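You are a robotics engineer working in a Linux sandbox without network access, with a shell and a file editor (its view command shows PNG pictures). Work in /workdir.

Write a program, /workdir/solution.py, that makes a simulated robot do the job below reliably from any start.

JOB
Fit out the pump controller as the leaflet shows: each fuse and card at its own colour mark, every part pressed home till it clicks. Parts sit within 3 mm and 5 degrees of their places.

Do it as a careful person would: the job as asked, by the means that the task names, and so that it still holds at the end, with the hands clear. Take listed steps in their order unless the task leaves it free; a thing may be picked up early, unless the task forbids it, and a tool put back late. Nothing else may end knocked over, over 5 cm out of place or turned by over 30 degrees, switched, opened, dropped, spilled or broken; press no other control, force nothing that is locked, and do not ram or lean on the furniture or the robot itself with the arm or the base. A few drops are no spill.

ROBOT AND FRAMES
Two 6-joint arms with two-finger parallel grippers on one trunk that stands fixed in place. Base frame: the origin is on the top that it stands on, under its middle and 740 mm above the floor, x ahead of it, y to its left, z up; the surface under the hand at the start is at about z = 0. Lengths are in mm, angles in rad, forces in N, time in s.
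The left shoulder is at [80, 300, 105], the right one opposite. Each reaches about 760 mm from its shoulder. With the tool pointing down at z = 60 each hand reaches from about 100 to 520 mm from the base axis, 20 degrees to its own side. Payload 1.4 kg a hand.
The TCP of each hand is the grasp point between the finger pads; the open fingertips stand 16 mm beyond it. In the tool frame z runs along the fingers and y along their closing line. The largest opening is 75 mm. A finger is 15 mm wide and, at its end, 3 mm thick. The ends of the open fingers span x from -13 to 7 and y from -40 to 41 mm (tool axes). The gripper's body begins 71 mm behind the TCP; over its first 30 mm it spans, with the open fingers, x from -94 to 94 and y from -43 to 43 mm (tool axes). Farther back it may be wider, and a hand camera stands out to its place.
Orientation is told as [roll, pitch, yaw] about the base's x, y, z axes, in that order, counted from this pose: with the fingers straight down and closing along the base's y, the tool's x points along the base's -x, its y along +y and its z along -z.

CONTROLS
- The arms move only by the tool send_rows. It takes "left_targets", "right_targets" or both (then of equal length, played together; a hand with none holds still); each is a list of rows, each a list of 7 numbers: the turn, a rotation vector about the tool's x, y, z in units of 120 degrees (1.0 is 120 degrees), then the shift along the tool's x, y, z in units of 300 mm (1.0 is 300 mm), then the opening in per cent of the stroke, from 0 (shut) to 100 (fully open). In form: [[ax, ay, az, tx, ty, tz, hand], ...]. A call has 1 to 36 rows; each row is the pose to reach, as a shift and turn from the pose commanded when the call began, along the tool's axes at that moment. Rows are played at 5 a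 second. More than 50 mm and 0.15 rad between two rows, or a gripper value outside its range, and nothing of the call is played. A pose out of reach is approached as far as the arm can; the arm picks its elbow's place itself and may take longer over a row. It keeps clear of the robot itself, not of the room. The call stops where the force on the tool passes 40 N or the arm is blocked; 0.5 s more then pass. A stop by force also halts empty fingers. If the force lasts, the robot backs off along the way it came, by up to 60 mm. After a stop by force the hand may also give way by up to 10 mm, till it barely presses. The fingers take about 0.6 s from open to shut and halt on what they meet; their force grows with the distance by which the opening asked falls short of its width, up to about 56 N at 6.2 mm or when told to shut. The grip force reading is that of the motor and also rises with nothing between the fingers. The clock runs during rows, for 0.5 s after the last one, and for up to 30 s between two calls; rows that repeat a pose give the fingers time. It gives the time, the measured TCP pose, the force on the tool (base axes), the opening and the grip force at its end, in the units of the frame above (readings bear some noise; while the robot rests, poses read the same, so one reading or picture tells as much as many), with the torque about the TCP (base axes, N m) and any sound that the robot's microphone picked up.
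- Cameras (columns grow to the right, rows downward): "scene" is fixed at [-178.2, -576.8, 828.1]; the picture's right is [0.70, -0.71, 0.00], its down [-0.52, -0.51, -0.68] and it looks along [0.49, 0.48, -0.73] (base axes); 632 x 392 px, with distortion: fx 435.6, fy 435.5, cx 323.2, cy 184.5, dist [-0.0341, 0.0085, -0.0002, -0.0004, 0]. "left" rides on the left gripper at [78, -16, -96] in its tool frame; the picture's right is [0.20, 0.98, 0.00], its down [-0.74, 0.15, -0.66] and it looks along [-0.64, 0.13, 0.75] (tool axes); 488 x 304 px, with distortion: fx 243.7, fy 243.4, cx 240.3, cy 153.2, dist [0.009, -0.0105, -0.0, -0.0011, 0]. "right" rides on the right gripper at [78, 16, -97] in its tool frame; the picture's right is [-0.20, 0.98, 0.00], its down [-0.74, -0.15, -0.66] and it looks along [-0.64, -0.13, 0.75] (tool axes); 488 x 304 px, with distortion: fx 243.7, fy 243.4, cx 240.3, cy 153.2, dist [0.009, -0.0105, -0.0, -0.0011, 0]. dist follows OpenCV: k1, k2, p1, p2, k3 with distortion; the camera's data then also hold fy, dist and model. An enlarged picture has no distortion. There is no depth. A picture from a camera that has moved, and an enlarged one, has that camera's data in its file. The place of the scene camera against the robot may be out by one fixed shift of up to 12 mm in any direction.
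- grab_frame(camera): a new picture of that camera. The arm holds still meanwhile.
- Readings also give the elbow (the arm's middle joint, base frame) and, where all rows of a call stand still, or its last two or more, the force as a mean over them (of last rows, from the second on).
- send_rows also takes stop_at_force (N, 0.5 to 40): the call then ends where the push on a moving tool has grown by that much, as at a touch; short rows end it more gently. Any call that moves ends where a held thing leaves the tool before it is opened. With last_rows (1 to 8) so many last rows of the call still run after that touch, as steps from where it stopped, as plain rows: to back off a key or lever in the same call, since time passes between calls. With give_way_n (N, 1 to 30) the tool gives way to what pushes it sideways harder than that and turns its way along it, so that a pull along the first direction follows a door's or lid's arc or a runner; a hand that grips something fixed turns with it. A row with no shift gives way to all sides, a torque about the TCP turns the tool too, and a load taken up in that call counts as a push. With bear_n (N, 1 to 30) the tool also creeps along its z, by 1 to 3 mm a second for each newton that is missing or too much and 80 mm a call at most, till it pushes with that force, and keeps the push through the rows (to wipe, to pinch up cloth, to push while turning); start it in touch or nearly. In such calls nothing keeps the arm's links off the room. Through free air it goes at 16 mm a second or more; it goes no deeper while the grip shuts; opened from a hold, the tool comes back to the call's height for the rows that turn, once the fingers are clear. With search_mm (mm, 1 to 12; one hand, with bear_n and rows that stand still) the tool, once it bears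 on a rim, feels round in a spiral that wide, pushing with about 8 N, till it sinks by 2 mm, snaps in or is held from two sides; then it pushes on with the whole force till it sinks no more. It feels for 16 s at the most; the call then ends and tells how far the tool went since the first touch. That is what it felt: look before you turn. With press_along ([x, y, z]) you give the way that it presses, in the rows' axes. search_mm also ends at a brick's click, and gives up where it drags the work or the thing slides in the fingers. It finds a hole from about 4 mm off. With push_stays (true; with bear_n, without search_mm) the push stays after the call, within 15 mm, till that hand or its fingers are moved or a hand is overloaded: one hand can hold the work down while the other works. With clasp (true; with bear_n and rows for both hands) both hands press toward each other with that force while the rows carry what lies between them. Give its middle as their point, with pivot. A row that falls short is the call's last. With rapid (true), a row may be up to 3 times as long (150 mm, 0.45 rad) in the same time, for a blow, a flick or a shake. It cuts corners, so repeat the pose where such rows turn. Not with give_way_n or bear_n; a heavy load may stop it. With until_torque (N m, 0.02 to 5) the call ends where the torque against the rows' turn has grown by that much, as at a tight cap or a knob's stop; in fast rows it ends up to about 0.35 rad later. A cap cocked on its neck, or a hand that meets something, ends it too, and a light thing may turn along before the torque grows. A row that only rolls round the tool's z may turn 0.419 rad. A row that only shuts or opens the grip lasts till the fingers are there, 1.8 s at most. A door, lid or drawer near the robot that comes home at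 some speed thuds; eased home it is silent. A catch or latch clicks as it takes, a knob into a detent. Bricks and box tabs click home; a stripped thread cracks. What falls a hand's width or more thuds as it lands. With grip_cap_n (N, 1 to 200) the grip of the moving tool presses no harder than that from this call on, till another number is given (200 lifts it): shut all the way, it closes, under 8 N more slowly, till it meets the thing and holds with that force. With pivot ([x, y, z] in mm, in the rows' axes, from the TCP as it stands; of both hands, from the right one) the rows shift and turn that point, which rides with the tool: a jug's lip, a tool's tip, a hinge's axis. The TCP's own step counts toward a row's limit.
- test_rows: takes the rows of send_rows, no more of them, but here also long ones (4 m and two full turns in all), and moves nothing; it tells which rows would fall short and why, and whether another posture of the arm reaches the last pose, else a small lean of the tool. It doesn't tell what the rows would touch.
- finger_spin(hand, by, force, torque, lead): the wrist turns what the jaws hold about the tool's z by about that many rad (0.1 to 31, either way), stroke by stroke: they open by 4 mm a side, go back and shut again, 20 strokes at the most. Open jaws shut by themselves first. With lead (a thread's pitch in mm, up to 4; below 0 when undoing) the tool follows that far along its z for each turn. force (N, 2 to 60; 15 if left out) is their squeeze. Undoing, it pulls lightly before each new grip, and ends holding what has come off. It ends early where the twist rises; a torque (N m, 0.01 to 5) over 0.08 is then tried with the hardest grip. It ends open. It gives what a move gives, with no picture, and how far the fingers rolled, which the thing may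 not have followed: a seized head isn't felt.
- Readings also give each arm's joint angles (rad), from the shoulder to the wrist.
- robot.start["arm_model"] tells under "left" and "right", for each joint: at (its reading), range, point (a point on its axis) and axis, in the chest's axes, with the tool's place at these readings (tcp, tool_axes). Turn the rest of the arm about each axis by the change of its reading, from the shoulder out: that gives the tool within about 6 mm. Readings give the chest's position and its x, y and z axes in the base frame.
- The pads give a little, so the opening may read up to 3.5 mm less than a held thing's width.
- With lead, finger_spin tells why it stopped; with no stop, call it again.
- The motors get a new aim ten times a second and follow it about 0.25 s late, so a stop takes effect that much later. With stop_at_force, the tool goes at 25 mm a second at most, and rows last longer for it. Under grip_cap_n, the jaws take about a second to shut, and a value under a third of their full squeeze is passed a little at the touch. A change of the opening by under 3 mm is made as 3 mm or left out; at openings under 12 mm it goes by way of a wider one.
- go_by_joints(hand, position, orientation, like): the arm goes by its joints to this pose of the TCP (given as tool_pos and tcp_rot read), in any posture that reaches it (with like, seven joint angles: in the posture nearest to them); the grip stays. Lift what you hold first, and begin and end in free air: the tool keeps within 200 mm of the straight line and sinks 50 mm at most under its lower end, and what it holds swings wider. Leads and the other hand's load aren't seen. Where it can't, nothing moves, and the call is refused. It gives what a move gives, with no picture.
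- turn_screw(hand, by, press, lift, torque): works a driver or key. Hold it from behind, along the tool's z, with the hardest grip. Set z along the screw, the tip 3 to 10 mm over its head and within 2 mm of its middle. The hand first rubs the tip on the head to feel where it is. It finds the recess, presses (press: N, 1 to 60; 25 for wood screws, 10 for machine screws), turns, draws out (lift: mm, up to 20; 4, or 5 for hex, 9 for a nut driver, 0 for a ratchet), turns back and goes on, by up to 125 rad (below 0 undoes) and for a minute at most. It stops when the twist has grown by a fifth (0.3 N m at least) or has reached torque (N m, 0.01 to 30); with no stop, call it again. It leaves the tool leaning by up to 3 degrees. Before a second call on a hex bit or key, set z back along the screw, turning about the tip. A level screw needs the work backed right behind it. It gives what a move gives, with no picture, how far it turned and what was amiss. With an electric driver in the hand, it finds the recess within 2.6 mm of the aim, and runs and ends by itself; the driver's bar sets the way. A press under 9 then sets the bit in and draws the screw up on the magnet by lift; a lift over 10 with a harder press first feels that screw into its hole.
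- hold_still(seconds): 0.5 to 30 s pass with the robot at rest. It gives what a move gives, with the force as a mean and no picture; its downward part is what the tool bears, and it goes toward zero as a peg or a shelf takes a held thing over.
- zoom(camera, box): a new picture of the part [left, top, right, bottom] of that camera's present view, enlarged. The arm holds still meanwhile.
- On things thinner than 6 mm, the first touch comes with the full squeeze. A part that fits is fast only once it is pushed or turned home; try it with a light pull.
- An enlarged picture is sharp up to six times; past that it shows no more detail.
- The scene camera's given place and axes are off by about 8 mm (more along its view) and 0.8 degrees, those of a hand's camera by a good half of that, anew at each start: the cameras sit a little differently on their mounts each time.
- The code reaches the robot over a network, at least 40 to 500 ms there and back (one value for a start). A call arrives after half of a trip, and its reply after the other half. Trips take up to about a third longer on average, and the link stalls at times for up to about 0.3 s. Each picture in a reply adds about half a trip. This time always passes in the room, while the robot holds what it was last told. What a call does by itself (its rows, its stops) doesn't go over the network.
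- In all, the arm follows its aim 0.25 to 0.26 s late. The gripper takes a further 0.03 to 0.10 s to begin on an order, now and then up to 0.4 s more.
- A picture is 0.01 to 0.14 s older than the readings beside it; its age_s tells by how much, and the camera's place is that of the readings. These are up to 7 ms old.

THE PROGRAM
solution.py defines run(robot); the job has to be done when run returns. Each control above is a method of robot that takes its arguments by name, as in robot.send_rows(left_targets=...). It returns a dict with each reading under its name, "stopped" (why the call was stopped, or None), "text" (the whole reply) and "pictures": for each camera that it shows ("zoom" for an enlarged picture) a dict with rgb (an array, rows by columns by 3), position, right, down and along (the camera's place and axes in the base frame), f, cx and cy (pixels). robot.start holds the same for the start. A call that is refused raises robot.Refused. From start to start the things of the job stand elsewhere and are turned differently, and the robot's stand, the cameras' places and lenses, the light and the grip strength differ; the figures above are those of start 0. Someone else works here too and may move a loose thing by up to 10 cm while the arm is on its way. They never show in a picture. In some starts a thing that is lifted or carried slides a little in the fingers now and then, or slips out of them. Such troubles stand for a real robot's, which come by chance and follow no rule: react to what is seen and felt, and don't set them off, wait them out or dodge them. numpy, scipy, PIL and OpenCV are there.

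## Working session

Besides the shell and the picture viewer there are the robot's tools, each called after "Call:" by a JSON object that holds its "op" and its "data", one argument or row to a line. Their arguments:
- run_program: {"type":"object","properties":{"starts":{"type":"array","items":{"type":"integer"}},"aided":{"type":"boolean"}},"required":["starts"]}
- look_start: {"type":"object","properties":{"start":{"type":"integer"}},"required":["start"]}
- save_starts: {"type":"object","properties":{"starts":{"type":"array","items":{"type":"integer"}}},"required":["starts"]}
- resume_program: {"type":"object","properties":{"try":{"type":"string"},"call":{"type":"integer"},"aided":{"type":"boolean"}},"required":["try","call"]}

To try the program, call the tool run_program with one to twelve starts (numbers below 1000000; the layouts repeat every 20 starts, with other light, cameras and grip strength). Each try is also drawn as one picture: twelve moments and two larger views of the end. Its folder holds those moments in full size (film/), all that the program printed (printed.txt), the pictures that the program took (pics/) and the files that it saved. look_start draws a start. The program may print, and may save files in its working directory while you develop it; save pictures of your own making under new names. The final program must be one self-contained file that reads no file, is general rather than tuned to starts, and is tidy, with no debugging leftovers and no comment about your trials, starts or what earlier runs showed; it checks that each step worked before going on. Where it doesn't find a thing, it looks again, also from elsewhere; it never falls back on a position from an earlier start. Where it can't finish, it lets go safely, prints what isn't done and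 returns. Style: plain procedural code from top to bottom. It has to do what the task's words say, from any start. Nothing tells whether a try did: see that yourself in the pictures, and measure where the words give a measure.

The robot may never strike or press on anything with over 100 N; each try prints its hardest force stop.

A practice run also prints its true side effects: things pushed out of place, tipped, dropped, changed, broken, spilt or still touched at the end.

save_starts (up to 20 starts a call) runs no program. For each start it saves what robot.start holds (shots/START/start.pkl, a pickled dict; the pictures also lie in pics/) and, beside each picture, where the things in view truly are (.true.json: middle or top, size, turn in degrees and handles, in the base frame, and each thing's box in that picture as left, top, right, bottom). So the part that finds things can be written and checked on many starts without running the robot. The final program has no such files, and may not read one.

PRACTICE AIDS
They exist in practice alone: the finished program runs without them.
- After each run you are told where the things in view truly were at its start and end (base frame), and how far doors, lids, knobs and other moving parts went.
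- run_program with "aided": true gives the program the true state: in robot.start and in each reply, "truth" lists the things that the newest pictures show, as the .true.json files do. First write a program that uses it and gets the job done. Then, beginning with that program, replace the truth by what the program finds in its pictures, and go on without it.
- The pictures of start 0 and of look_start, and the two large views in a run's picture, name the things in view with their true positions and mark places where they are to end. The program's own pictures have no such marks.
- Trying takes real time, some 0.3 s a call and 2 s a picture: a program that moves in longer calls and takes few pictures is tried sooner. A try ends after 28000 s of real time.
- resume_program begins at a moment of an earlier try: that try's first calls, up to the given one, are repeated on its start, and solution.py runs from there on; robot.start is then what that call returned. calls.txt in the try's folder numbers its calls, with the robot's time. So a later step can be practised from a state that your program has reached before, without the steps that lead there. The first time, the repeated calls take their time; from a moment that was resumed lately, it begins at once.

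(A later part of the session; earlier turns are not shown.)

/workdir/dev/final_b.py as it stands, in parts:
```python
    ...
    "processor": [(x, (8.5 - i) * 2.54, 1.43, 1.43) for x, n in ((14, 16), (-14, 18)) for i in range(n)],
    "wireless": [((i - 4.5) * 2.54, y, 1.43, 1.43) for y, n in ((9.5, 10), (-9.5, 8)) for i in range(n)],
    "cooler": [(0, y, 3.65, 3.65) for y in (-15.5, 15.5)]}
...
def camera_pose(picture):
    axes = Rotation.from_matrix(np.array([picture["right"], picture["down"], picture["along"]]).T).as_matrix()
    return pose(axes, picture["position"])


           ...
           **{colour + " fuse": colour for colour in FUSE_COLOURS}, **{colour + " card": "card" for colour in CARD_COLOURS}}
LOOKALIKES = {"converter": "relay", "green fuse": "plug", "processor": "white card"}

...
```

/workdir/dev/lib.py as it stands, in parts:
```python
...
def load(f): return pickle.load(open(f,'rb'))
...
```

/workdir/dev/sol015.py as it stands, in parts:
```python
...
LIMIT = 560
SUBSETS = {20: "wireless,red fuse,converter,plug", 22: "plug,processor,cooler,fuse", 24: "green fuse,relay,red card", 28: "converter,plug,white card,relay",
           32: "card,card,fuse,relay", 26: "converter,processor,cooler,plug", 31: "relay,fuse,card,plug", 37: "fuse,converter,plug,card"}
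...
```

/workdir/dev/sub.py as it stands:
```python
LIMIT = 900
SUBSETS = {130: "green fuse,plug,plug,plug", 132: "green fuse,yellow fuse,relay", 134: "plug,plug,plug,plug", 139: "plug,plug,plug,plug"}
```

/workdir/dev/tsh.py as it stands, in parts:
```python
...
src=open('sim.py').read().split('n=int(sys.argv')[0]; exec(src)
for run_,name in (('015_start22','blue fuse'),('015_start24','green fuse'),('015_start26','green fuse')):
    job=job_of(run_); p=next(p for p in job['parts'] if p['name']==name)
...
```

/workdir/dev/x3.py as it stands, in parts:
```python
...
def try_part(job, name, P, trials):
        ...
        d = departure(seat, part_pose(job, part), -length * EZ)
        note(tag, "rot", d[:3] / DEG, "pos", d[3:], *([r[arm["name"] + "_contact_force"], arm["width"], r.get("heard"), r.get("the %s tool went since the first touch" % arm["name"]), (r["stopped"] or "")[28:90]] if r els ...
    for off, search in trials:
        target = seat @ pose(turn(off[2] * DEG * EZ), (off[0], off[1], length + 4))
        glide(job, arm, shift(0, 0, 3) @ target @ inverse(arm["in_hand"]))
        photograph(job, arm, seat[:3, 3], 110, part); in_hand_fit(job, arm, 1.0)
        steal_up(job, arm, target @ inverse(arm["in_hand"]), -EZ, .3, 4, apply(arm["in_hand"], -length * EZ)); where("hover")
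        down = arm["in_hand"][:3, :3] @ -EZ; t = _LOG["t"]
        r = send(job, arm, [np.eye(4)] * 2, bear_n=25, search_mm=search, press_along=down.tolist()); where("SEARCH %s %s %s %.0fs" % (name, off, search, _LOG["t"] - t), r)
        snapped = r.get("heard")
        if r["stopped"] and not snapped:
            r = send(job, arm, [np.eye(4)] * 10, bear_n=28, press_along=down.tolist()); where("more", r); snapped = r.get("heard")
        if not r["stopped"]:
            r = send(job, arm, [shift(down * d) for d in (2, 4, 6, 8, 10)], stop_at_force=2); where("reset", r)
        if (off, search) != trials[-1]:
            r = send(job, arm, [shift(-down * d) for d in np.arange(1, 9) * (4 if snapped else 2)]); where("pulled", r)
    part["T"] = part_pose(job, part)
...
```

View /workdir/v/s.png

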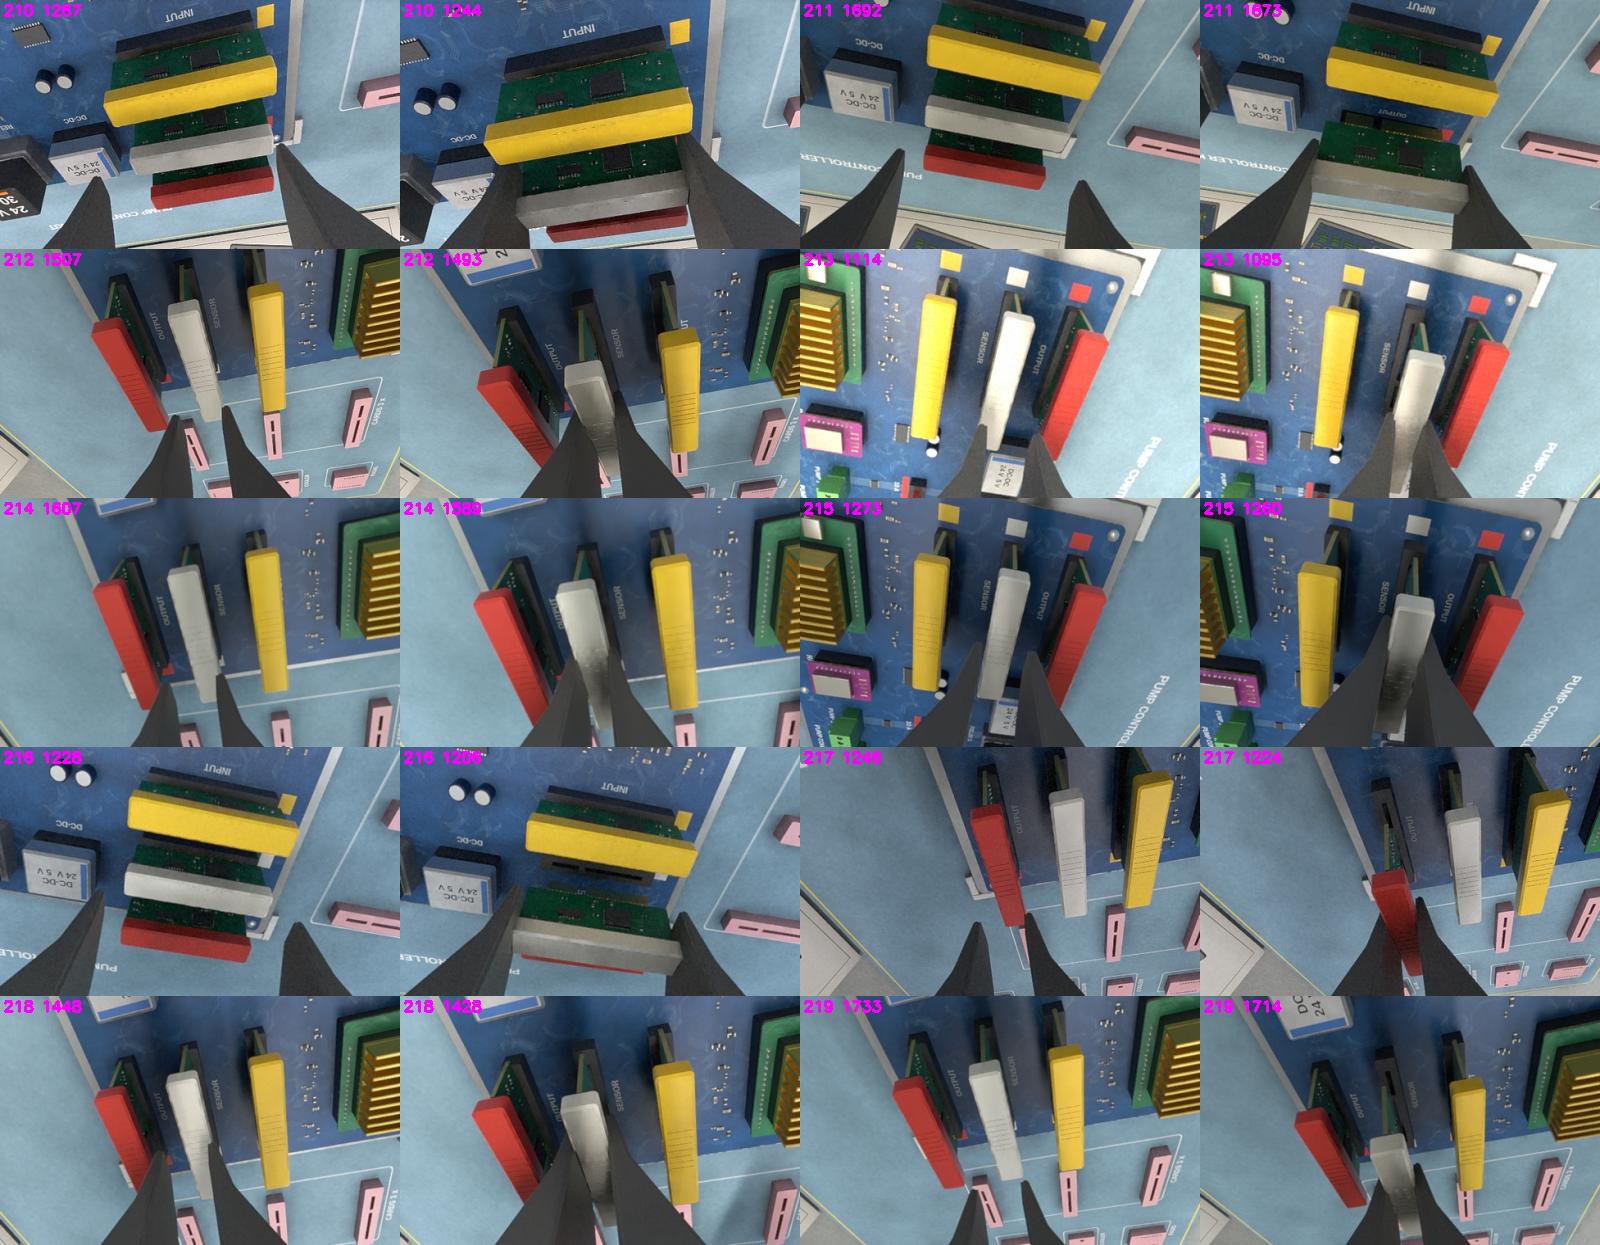

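View /workdir/v/s1.png

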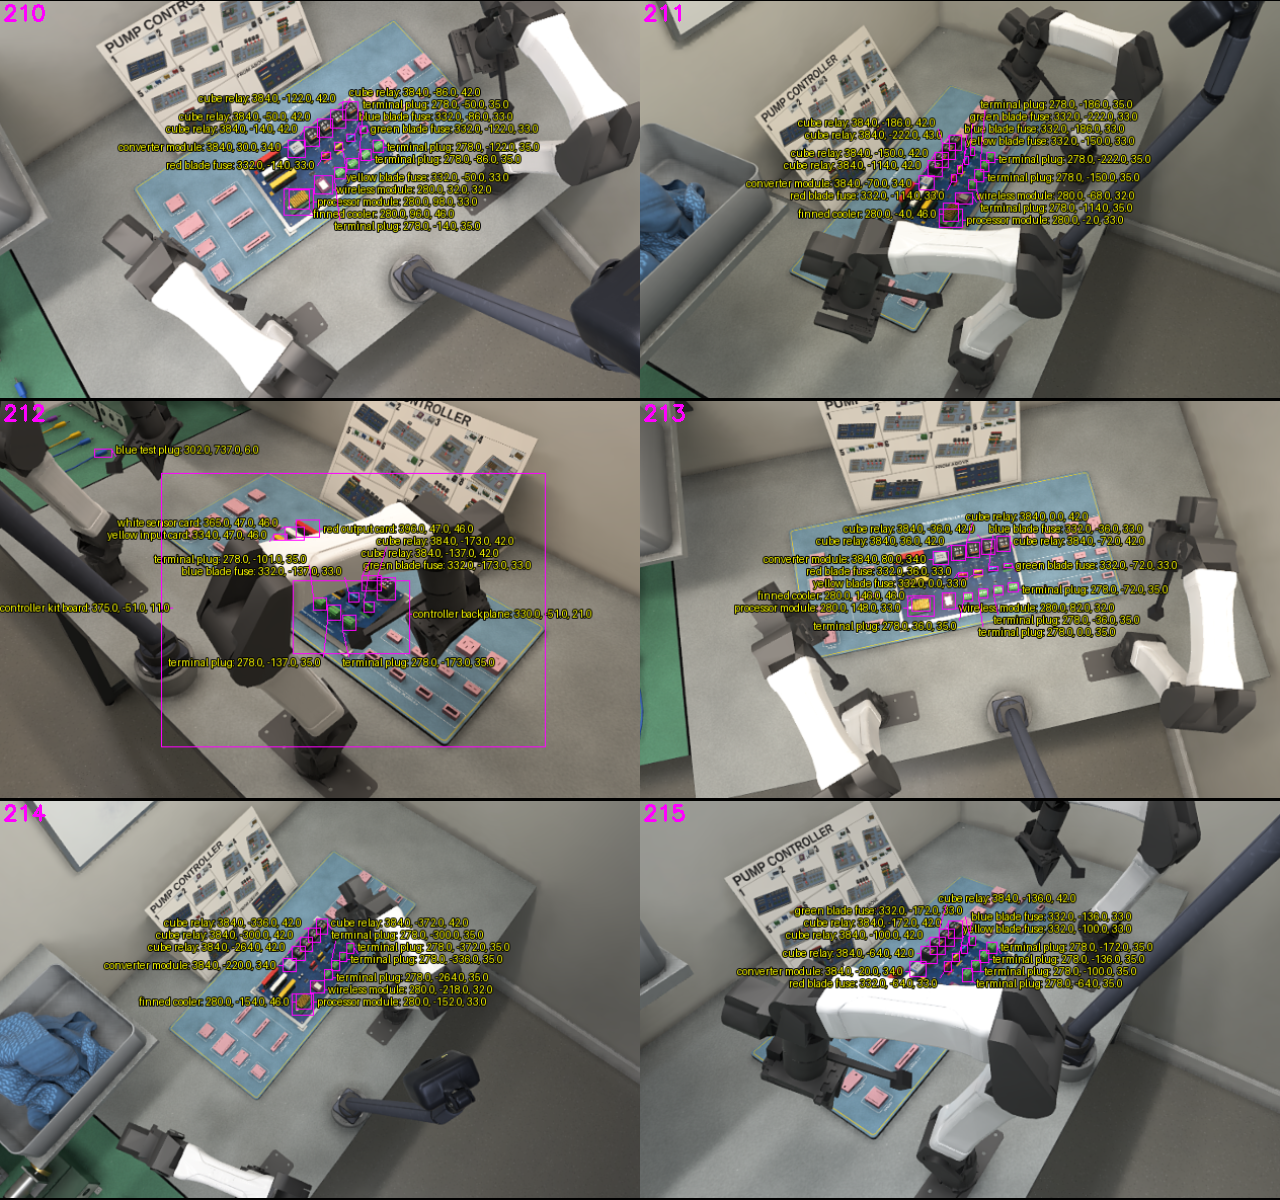

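View /workdir/v/s2.png

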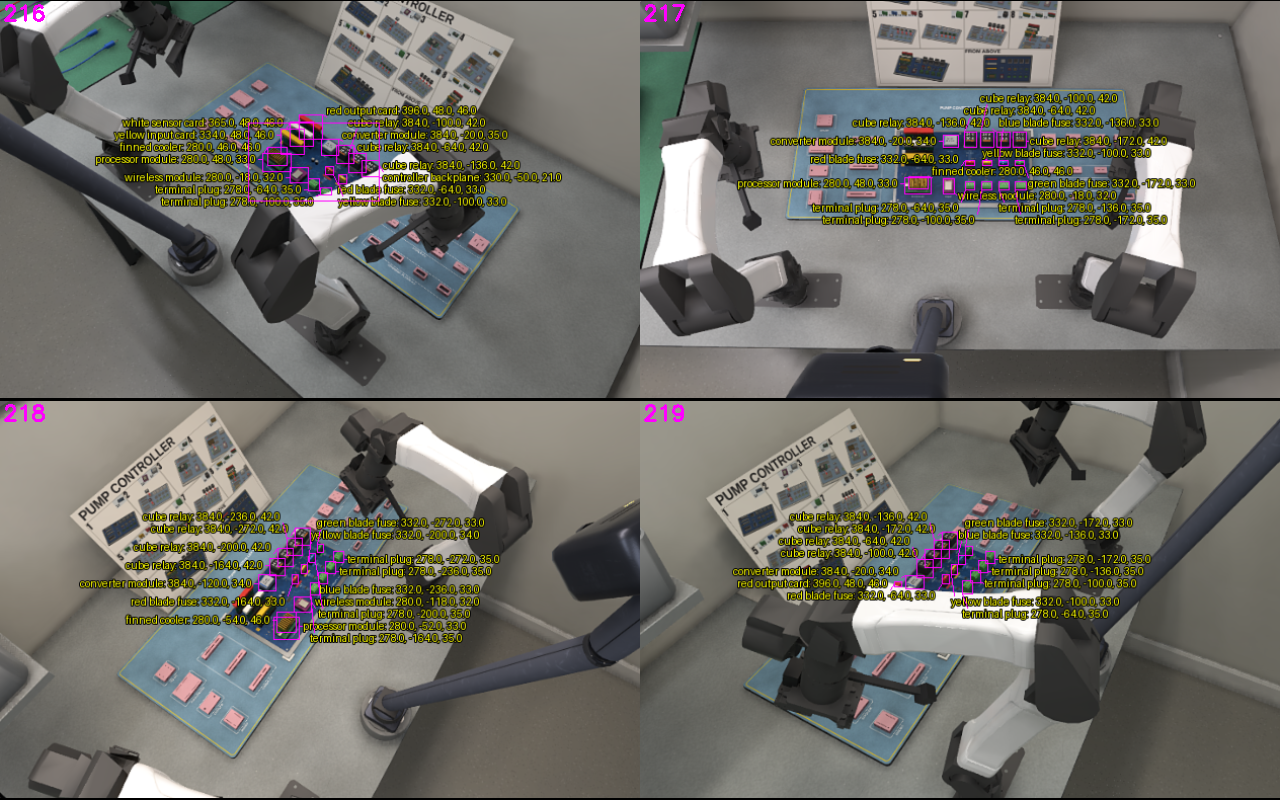

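```bash
cd /workdir && cat > dev/lateviews.py <<'E'
import sys,glob,cv2,json,numpy as np,os
# for each wanted base-frame point, the latest sharp picture that has it well inside the view
want={'212':[('wireless',(280,-19,32)),('red fuse',(332,-65,33)),('yellow fuse',(332,-101,33)),('plug',(278,-65,35)),('relay',(384,-65,42)),('relay',(384,-101,42))],
      '216':[('blue fuse',(332,-136,33)),('green fuse',(332,-172,33)),('plug',(278,-136,35)),('plug',(278,-172,35))],
      '219':[('wireless',(280,-18,32))]}
ims=[]
for s,items in want.items():
    run='/workdir/runs/034_start'+s
    fs=sorted(glob.glob(run+'/pics/*.json'),key=lambda f:-int(os.path.basename(f).split('_')[0]))
    for name,p in items:
        got=0
        for f in fs:
            d=json.load(open(f))
            if 'position' not in d or d['position'][2]>500: continue
            v=np.array(p)-d['position']; z=v@d['along']
            if z<=0 or np.linalg.norm(v)>300: continue
            u=d['cx']+d['f']*(v@d['right'])/z; w=d['cy']+d['f']*(v@d['down'])/z
            im=cv2.imread(f[:-4]+'png')
            if im is None: continue
            H,W=im.shape[:2]
            if .18*W<u<.82*W and .15*H<w<.55*H:
                cv2.circle(im,(int(u),int(w)),int(22*d['f']/z),(255,0,255),1)
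                im=cv2.resize(im,(520,324),interpolation=cv2.INTER_AREA); im=np.uint8(255*(im/255)**.8)
                cv2.putText(im,'%s %s %s'%(s,name,os.path.basename(f)[:-5]),(3,15),0,.5,(255,0,255),2); ims.append(im); got=1; break
        if not got: print('none',s,name)
while len(ims)%3: ims.append(ims[0]*0)
cv2.imwrite('/workdir/v/s.png',np.vstack([np.hstack(ims[i:i+3]) for i in range(0,len(ims),3)]))
E
python dev/lateviews.py; cat runs/034_start212/pics/998_zoom.json
```

```text
{"position": [374.3, -442.1, 152.3], "right": [0.8336, -0.5479, 0.0699], "down": [-0.4549, -0.6094, 0.6494], "along": [-0.3133, -0.5731, -0.7573], "f": 241.6, "cx": 239.1, "cy": 155.2, "age_s": 0.081}
```

View /workdir/v/s.png

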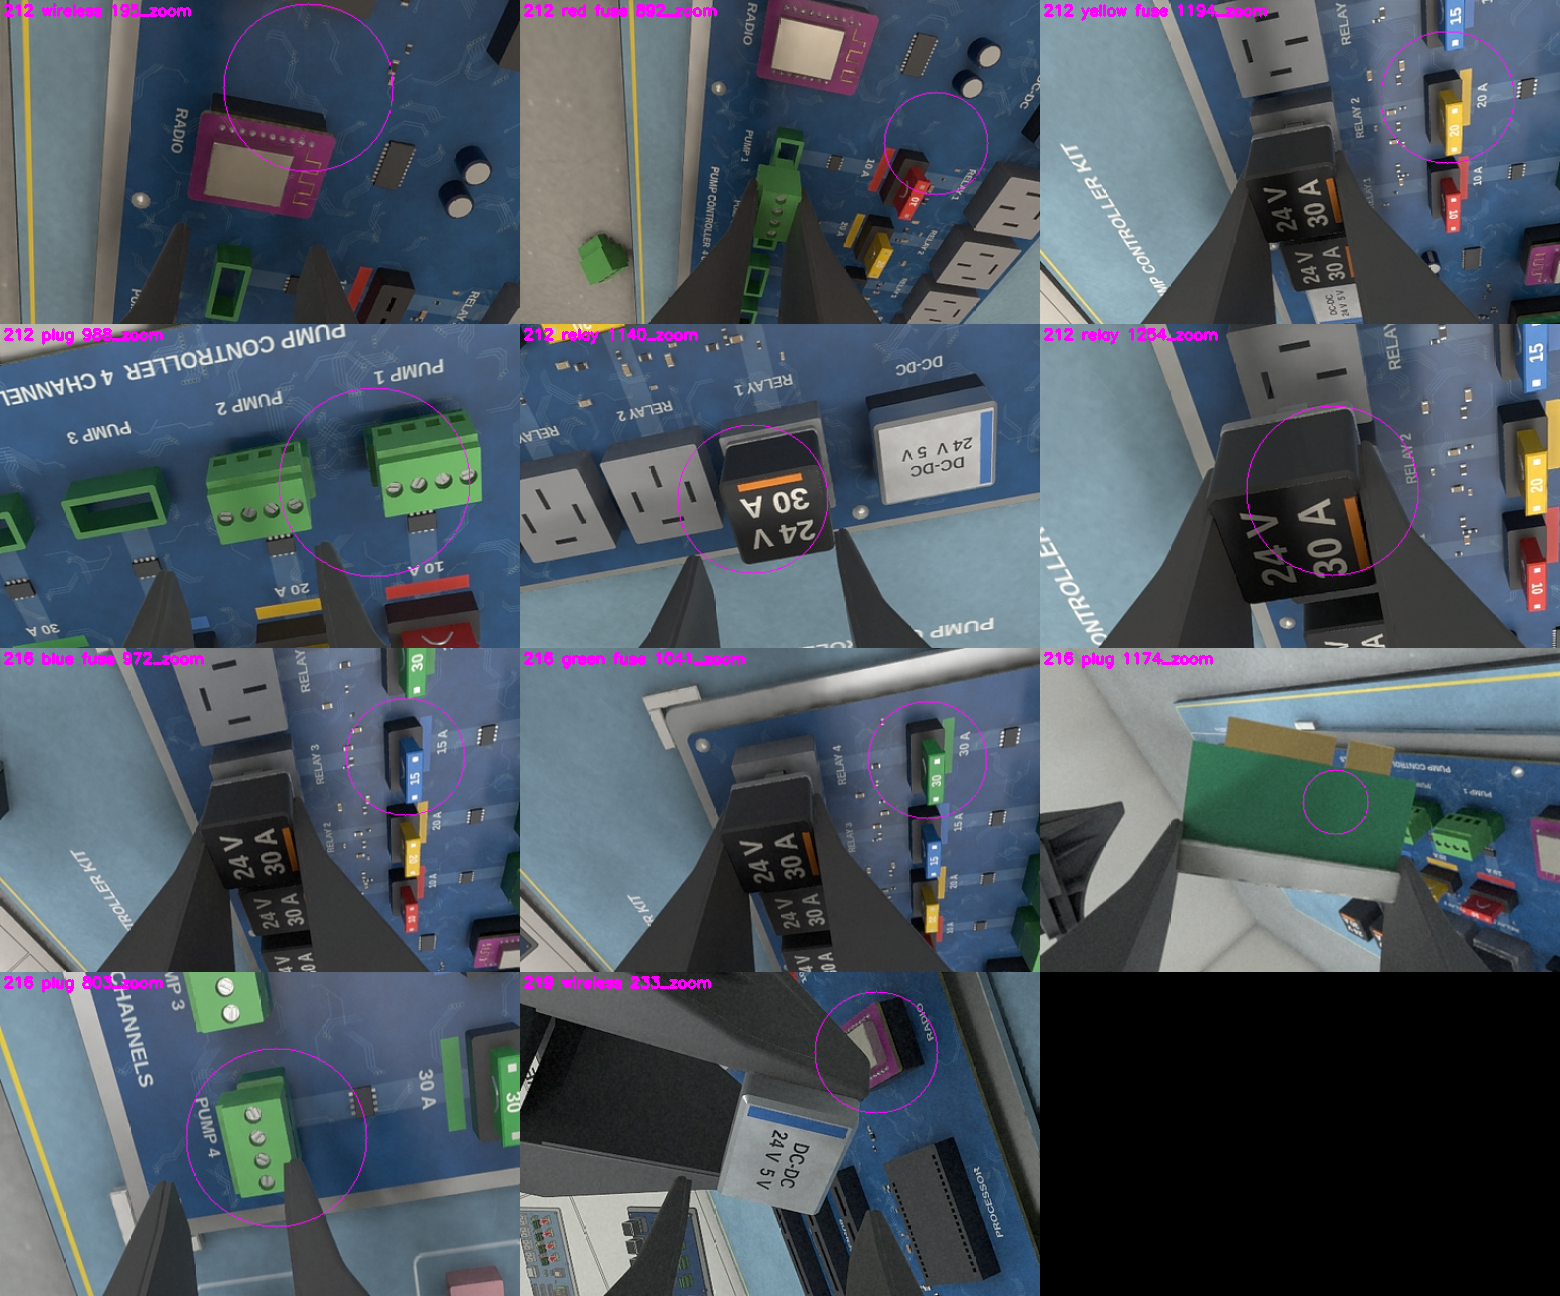

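```bash
cd /workdir && for s in 210 211 212 213 214 215 216 217 218 219; do echo -n "$s: "; awk '{print $4}' runs/034_start$s/calls.txt | sort | uniq -c | tr '\n' ' '; ls runs/034_start$s/pics | grep png | sed 's/^[0-9]*_//' | sort | uniq -c | tr '\n' ' '; echo; done; grep -n "^def " solution.py | tail -60; sed -n '/^def run/,$p' solution.py
```

```text
210:     856 send_rows     345 zoom       1 left.png       1 right.png       1 scene.png     345 zoom.png 
211:    1137 send_rows     485 zoom       1 left.png       1 right.png       1 scene.png     485 zoom.png 
212:    1026 send_rows     411 zoom       1 left.png       1 right.png       1 scene.png     411 zoom.png 
213:     743 send_rows     308 zoom       1 left.png       1 right.png       1 scene.png     308 zoom.png 
214:    1031 send_rows     507 zoom       1 left.png       1 right.png       1 scene.png     507 zoom.png 
215:     862 send_rows     343 zoom       1 left.png       1 right.png       1 scene.png     343 zoom.png 
216:     828 send_rows     336 zoom       1 left.png       1 right.png       1 scene.png     336 zoom.png 
217:     843 send_rows     339 zoom       1 left.png       1 right.png       1 scene.png     339 zoom.png 
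218:     985 send_rows     396 zoom       1 left.png       1 right.png       1 scene.png     396 zoom.png 
219:    1189 send_rows     471 zoom       1 left.png       1 right.png       1 scene.png     471 zoom.png 
1641:def grasps(kind):
1661:def held_grasp(arm):
1675:def relief(things, place):
1687:def elbow_room(heights, tools, shut, wide):
1712:def sharpness(view, points):
1720:def colour_maps(views, colours):
1731:def likely_places(job, layer, name, count):
1744:def best_views(views, place, count):
1750:def explain(view, model, T):
1763:def convincing(fit):
1767:def spot_some(job, views, missing, by_edges):
1806:def spot_parts(job, views):
1814:def settle(part, T, eye):
1822:def study(job, part, place):
1865:def find_part(job, part):
1894:def holder_of(job, part):
1898:def surroundings(job, part, place):
1903:def reach_costs(arm, tools, before, wide):
1913:def solo_costs(job, arm, tools, before, wide):
1925:def grudge(part, hand, table, task):
1931:def with_room(heights, table, tools, costs, open_by):
1939:def pick_stages(job, part, table):
1950:def seat_stages(job, part, seat, heights, table, margin):
1967:def meeting_costs(first, second, middle, barred):
1996:def meeting_place(job, holds, middle):
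2022:def cheapest_chain(stages, picks, middle, barred):
2039:def find_chain(job, stages, middle, limit):
2066:def make_plan(job, part, seat):
2088:def any_pick(job, part):
2097:def span_of(model):
2101:def doubt_of(angle, distance):
2105:def follow_part(view, model, T, doubt, wider):
2116:def made_out(fit):
2120:def outlined(fit):
2125:def clamped(arm):
2132:def grip(job, arm, part, T, step):
2151:def look_in_hand(job, arm, slack):
2165:def blame(part, task, step):
2169:def work_loose(job, arm):
2180:def pick(job, part, step):
2211:def hand_over(job, part, giving, taking):
2242:def put_down(job, arm):
2275:def let_go(job, arm, by):
2285:def awkwardness(job, place):
2292:def shoves(job, part):
2332:def shove(job, part):
2363:def pin_tips(model):
2370:def call_watcher(job, arm):
2390:def watch(job, arm, missed):
2401:def land(job, arm, target):
2425:def press(job, arm, point, level, rim):
2458:def seat_error(job, arm, part, seat):
2466:def insert(job, part, step):
2504:def stands_in(model, T, seat):
2511:def press_top(job, part, seat):
2546:def free_seats(job, part):
2551:def carry_home(job, part, seat):
2571:def try_part(job, part):
2592:def fit_parts(job):
2604:def run(robot):
def run(robot):
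    job = new_job(robot)
    if not calibrate(job):
        print("Not done: the controller was not found; nothing was touched.")
        return
    spots = bench_spots()
    spot_parts(job, sweep(job, spots[(np.abs(spots[:, :2]) > (70, 130)).any(1)], 2))
    fit_parts(job)
    for arm in job["arms"].values():
        if arm["part"] is not None:
            put_down(job, arm)
        park(job, arm)
    left = [part["name"] for part in job["parts"] if not part["home"]]
    print("Not fitted: " + ", ".join(left) if left else "All parts are fitted.")
```

```bash
cd /workdir && sed -n '/^def sweep/,/^def /p' solution.py && sed -n 1822,1893p solution.py && sed -n 2546,2603p solution.py
```

```text
def sweep(job, spots, times):
    """Pictures that show each spot on the bench so many times, as far as the arms can."""
    options = [(arm, *lookouts(job, arm, 40000, (150, 260))) for arm in job["arms"].values()]
    quality = np.clip((np.concatenate([in_sight(job, arm, cameras, spots) for arm, _, cameras in options]) - 0.45) / 0.55, 0, 1)
    choices = [(arm, each) for arm, q, _ in options for each in q]
    wanted, chosen, views = np.full(len(spots), float(times)), [], []
    while len(chosen) < 30:
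        gain = np.minimum(quality, wanted).sum(1)
        best = gain.argmax()
        if gain[best] < max(0.012 * len(spots), 0.2):
            break
        chosen.append(choices[best])
        wanted = np.maximum(wanted - quality[best], 0)
        quality[[arm is choices[best][0] and np.abs(q - choices[best][1]).max() < 0.3 for arm, q in choices]] = 0
    for arm in job["arms"].values():
        stops = [q for owner, q in chosen if owner is arm]
        if stops:
            park(job, other_arm(job, arm))
        while stops:
            q = stops.pop(int(np.argmin([np.linalg.norm(stop - arm["q"]) for stop in stops])))
            if travel(job, arm, q, 0):
                views.append(photograph(job, arm))
    return views


SIGHT_LINES = np.array([turn(bearing * DEG * EZ) @ turn(slope * DEG * EY) @ -EZ
                        for slope in (12, 30, 46, 60) for bearing in range(0, 360, 30)])
SIGHT_AXES = np.array([[facing(way) @ turn(spin * DEG * EZ) @ turn(-0.3 * EX) for spin in range(0, 360, 20)] for way in SIGHT_LINES])


def shown_shares(things, model, T, points):
def study(job, part, place):
    """Look at a place closely, from several sides, till the part's pose is plain. False if the part is not there."""
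    model, views, taken = part["model"], [], []
    known = [] if part["T"] is None else [part["T"]]
    rivals = [] if known else [other for other in job["parts"] if other["T"] is not None and not other["home"]
                               and np.linalg.norm(apply(other["T"], other["model"]["middle"]) - place) < 14]
    while len(views) < 4:
        view = close_look(job, part, place, taken, rivals)
        if view is None:
            break
        views.append(view)
        fits = weigh(views, part["name"], place, known)
        if fits[0]["colour"] < 0.1 and fits[0]["support"] < 0.36 or len(views) > 1 and not convincing(fits[0]):
            break
        known, place = [fit["T"] for fit in fits[:4]], apply(fits[0]["T"], model["middle"])
        if len(views) > 1 and (len(fits) == 1 or fits[0]["worth"] - fits[1]["worth"] > min(150, 0.15 * fits[0]["worth"])):
            break
    part["T"] = None
    if not views or not convincing(fits[0]):
        part["refuted"].append(place)
        return False
    T = max((fits[0]["T"] @ twin for twin in model["twins"]), key=lambda each: each[:3, 0] @ (3, 2, 1))
    if fits[0]["newest"]["colour"] < 0.2 and fits[0]["newest"]["support"] < 0.4:
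        return False
    for other in job["parts"]:
        alike = other["model"]["kind"] == model["kind"] and other["name"] != part["name"] and not other["home"]
        if alike or any(other is rival for rival in rivals):
            fit = refine(views, other["model"], T) if alike else identify(views, other["name"], place)[0]
            if fit["worth"] > refine(views, model, T)["worth"] * 1.03:
                part["refuted"].append(place)
                part["leads"] += [] if other["T"] is None else [apply(other["T"], other["model"]["middle"])]
                other["T"] = fit["T"]
                return False
    lookalike = LOOKALIKES.get(part["name"])
    if lookalike and identify(views, lookalike, place)[0]["worth"] > refine(views, model, T)["worth"] * 1.03:
        part["refuted"].append(place)
        return False
    for rival in rivals:
        rival.update(T=None, place=None)
    settle(part, T, views[0]["camera"][:3, 3])
    return True


def find_part(job, part):
    """Make sure of a part's pose: where it was last seen, then round that place, then all over the bench."""
    part["refuted"] = []
    if part["T"] is not None:
        part["place"] = apply(part["T"], part["model"]["middle"])
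    for reach in (0, 135, 2000):
        if reach == 2000 or reach and part["place"] is not None:
            spots = bench_spots()
            if reach < 2000:
                spots = spots[np.linalg.norm((spots - part["place"])[:, :2], axis=1) < reach]
            spot_parts(job, sweep(job, spots, 2))
        if part["T"] is not None and study(job, part, apply(part["T"], part["model"]["middle"])):
            return True
        if reach or part["place"] is None:
            leads = [place for place in part["leads"] if all(np.linalg.norm(place - other) > 12 for other in part["refuted"])]
            part["leads"] = []
            if any(study(job, part, place) for place in leads[:3]):
                return True
    return False


# ---------------------------------------------------------------- planning
# A plan is a chain of grasps by alternate arms: the first takes the part up, the last presses it home.

STAND_OFF, OPEN_BY, LET_GO_BY = 30.0, 9.0, 5.0
ROOM_COST = np.array([2.5, 1.1, 0.5, 0.2, 0.05, 0, np.inf])
FOOT = solid(block("hidden", 0, 0, 80, 204, 0, 10) + block("hidden", 0, 0, 70, 70, 0, 50))


def free_seats(job, part):
    taken = [other["T"][:3, 3] for other in job["parts"] if other["home"] and other["name"] == part["name"]]
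    return [seat for seat in seats(part["name"]) if all(np.linalg.norm(seat[:3, 3] - place) > 5 for place in taken)]


def carry_home(job, part, seat):
    """Bring a held part to its seat, through as many hands as it takes. If that fails, it is laid down."""
    for _ in range(12):
        arm = holder_of(job, part)
        seen = arm and (look_in_hand(job, arm, 1.5) or park(job, arm) and look_in_hand(job, arm, 2))
        plan = seen and (make_plan(job, part, seat) or make_plan(job, part, seat))
        if not plan:
            break
        if len(plan) > 1:
            hand_over(job, part, plan[0], plan[1])
        elif insert(job, part, plan[0]):
            return
        else:
            blame(part, "seat", plan[0])
            park(job, other_arm(job, arm))
            break
    if holder_of(job, part):
        put_down(job, holder_of(job, part))


def try_part(job, part):
    """One try at fitting a part, from wherever it lies now."""
    job["at_hand"] = part
    part["tries"] += 1
    if not holder_of(job, part) and not find_part(job, part):
        part["tries"] += 2
        return
    free = free_seats(job, part)
    if not holder_of(job, part) and not any(stands_in(part["model"], part["T"], seat) for seat in free):
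        plan = make_plan(job, part, free[0]) or make_plan(job, part, free[0])
        step = plan[0] if plan else any_pick(job, part)
        stuck = step is None or (step["room"] < 1 or step["cost"] > 6.5) and part["tries"] % 2 or part["tries"] % 5 == 0
        if stuck and shove(job, part) or not (step and pick(job, part, step)):
            return
    if holder_of(job, part):
        carry_home(job, part, free[0])
    for seat in free:
        if not part["home"] and not holder_of(job, part) and part["T"] is not None and stands_in(part["model"], part["T"], seat):
            press_top(job, part, seat)


def fit_parts(job):
    """Go through the leaflet's steps. Within a step, what lies on top goes first and what gave trouble goes last."""
    def rank(part):
        return part["tries"], 0 if part["T"] is None else -apply(part["T"], part["model"]["middle"])[2]

    for kind in dict.fromkeys(MODELS[name]["kind"] for name in ORDER):
        if kind == "cooler" and not job["parts"][ORDER.index("processor")]["home"]:
            continue
        while waiting := [part for part in job["parts"] if part["model"]["kind"] == kind and not part["home"] and part["tries"] < TRIES]:
            try_part(job, min(waiting, key=rank))
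```

```bash
cd /workdir && python - <<'E'
import glob,cv2,os,numpy as np
ims=[]
for s,lo,hi,n in (('212',1255,1300,3),('219',150,215,6)):
    fs=sorted(glob.glob('runs/034_start%s/pics/*_zoom.png'%s),key=lambda f:int(os.path.basename(f).split('_')[0]))
    fs=[f for f in fs if lo<=int(os.path.basename(f).split('_')[0])<=hi]
    fs=fs[:n] if s=='212' else fs[::max(1,len(fs)//n)][-n:]
    for f in fs:
        im=cv2.resize(cv2.imread(f),(500,312),interpolation=cv2.INTER_AREA); im=np.uint8(255*(im/255)**.8)
        cv2.putText(im,s+' '+os.path.basename(f)[:-9],(3,15),0,.5,(255,0,255),2); ims.append(im)
while len(ims)%3: ims.append(ims[0]*0)
cv2.imwrite('v/s.png',np.vstack([np.hstack(ims[i:i+3]) for i in range(0,len(ims),3)]))
E
```

```text
(no output)
```

View /workdir/v/s.png

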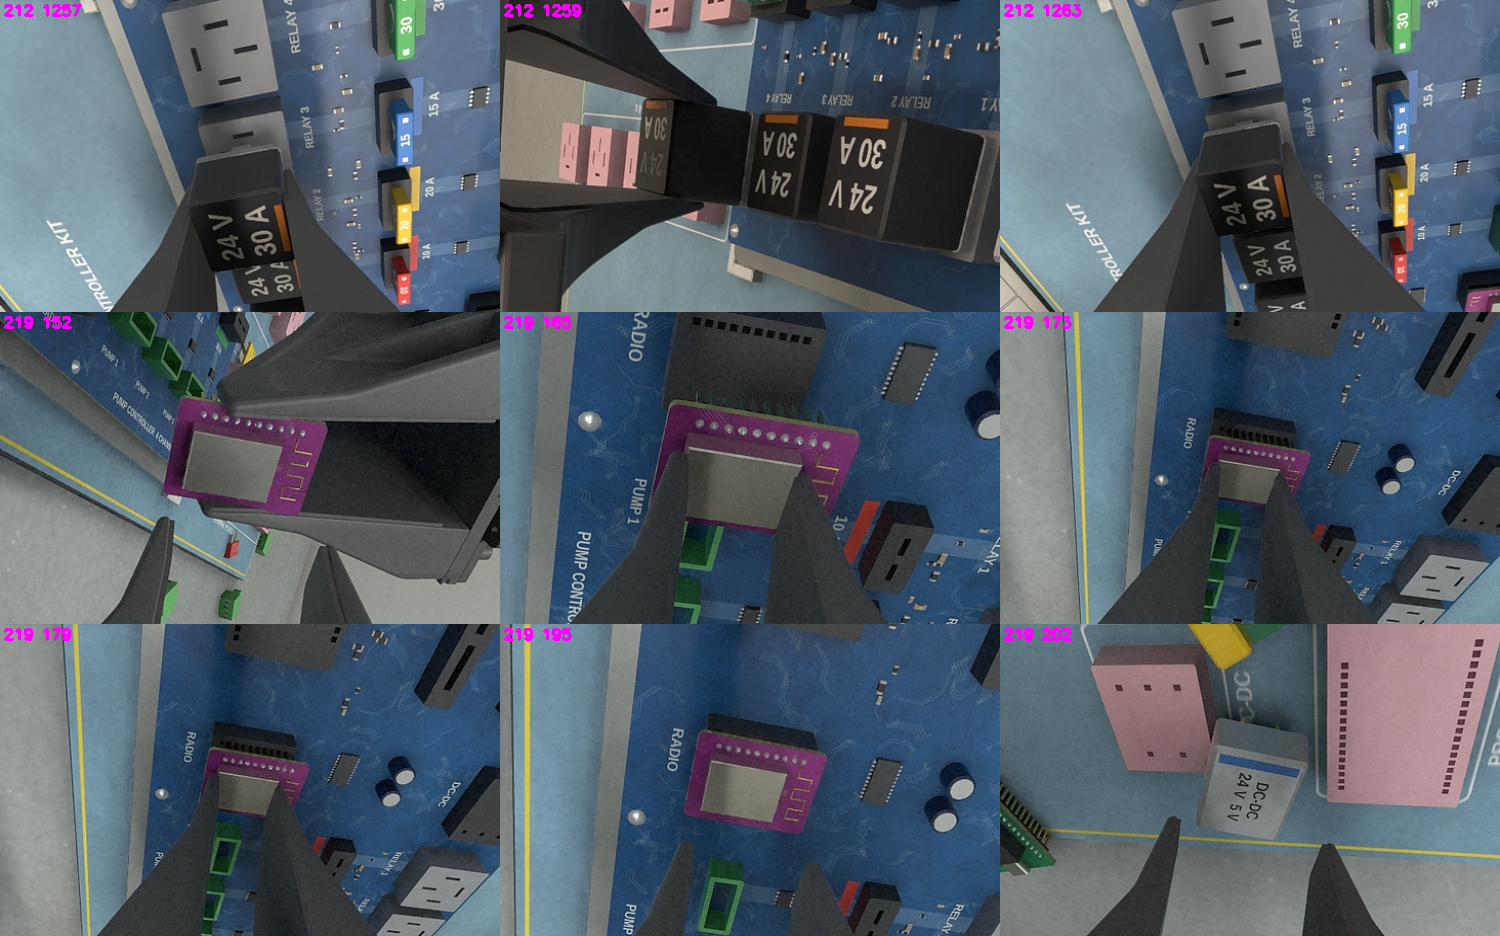

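```bash
cd /workdir && cat > dev/searches.py <<'E'
import sys,glob,json,os,numpy as np
for run in sorted(glob.glob('/workdir/runs/%s*'%sys.argv[1])):
    fs=sorted(glob.glob(run+'/pics/*_zoom.json'),key=lambda f:int(os.path.basename(f).split('_')[0]))
    D=[(int(os.path.basename(f).split('_')[0]),json.load(open(f))) for f in fs]
    wide=[d['f']<260 for n,d in D]
    out=[];i=0
    while i<len(D):
        j=i
        while j<len(D) and wide[j]: j+=1
        if j-i>=3:
            P=np.array([d['position'] for n,d in D[i:j]])
            if np.ptp(P,axis=0).max()>60: out.append((D[i][0],D[j-1][0],j-i))
        i=max(j,i+1)
    print(run[-3:],out)
E
python dev/searches.py 034
```

```text
210 [(12, 18, 3), (30, 109, 32)]
211 [(12, 17, 3), (28, 108, 33), (198, 215, 8), (238, 301, 30)]
212 [(12, 18, 3), (30, 112, 33)]
213 [(12, 17, 3), (29, 110, 33)]
214 [(12, 18, 3), (29, 112, 33), (402, 420, 9), (437, 503, 31), (690, 706, 8), (715, 776, 30), (786, 799, 7), (812, 873, 30)]
215 [(12, 18, 3), (30, 112, 33)]
216 [(12, 18, 3), (29, 107, 32)]
217 [(12, 18, 3), (29, 107, 32)]
218 [(12, 17, 3), (28, 111, 33)]
219 [(12, 17, 3), (29, 113, 33)]
```

```bash
cd /workdir && cat > dev/around.py <<'E'
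import sys,glob,cv2,os,numpy as np
def sheet(s,spans,out):
    ims=[]
    fs=sorted(glob.glob('/workdir/runs/034_start%s/pics/*_zoom.png'%s),key=lambda f:int(os.path.basename(f).split('_')[0]))
    num=lambda f:int(os.path.basename(f).split('_')[0])
    for n,k in spans:
        pick=[f for f in fs if num(f)<n][k:] if k<0 else [f for f in fs if num(f)>n][:k]
        for f in pick:
            im=cv2.resize(cv2.imread(f),(320,200),interpolation=cv2.INTER_AREA); im=np.uint8(255*(im/255)**.8)
            cv2.putText(im,s+' %d'%num(f),(3,15),0,.5,(255,0,255),2); ims.append(im)
    while len(ims)%5: ims.append(ims[0]*0)
    cv2.imwrite(out,np.vstack([np.hstack(ims[i:i+5]) for i in range(0,len(ims),5)]))
sheet('211',[(198,-15),(215,5),(301,10)],'/workdir/v/s1.png')
sheet('214',[(402,-15),(420,5),(503,10)],'/workdir/v/s2.png')
sheet('214',[(690,-15),(776,3),(799,4),(873,8)],'/workdir/v/s3.png')
E
python dev/around.py
```

```text
(no output)
```

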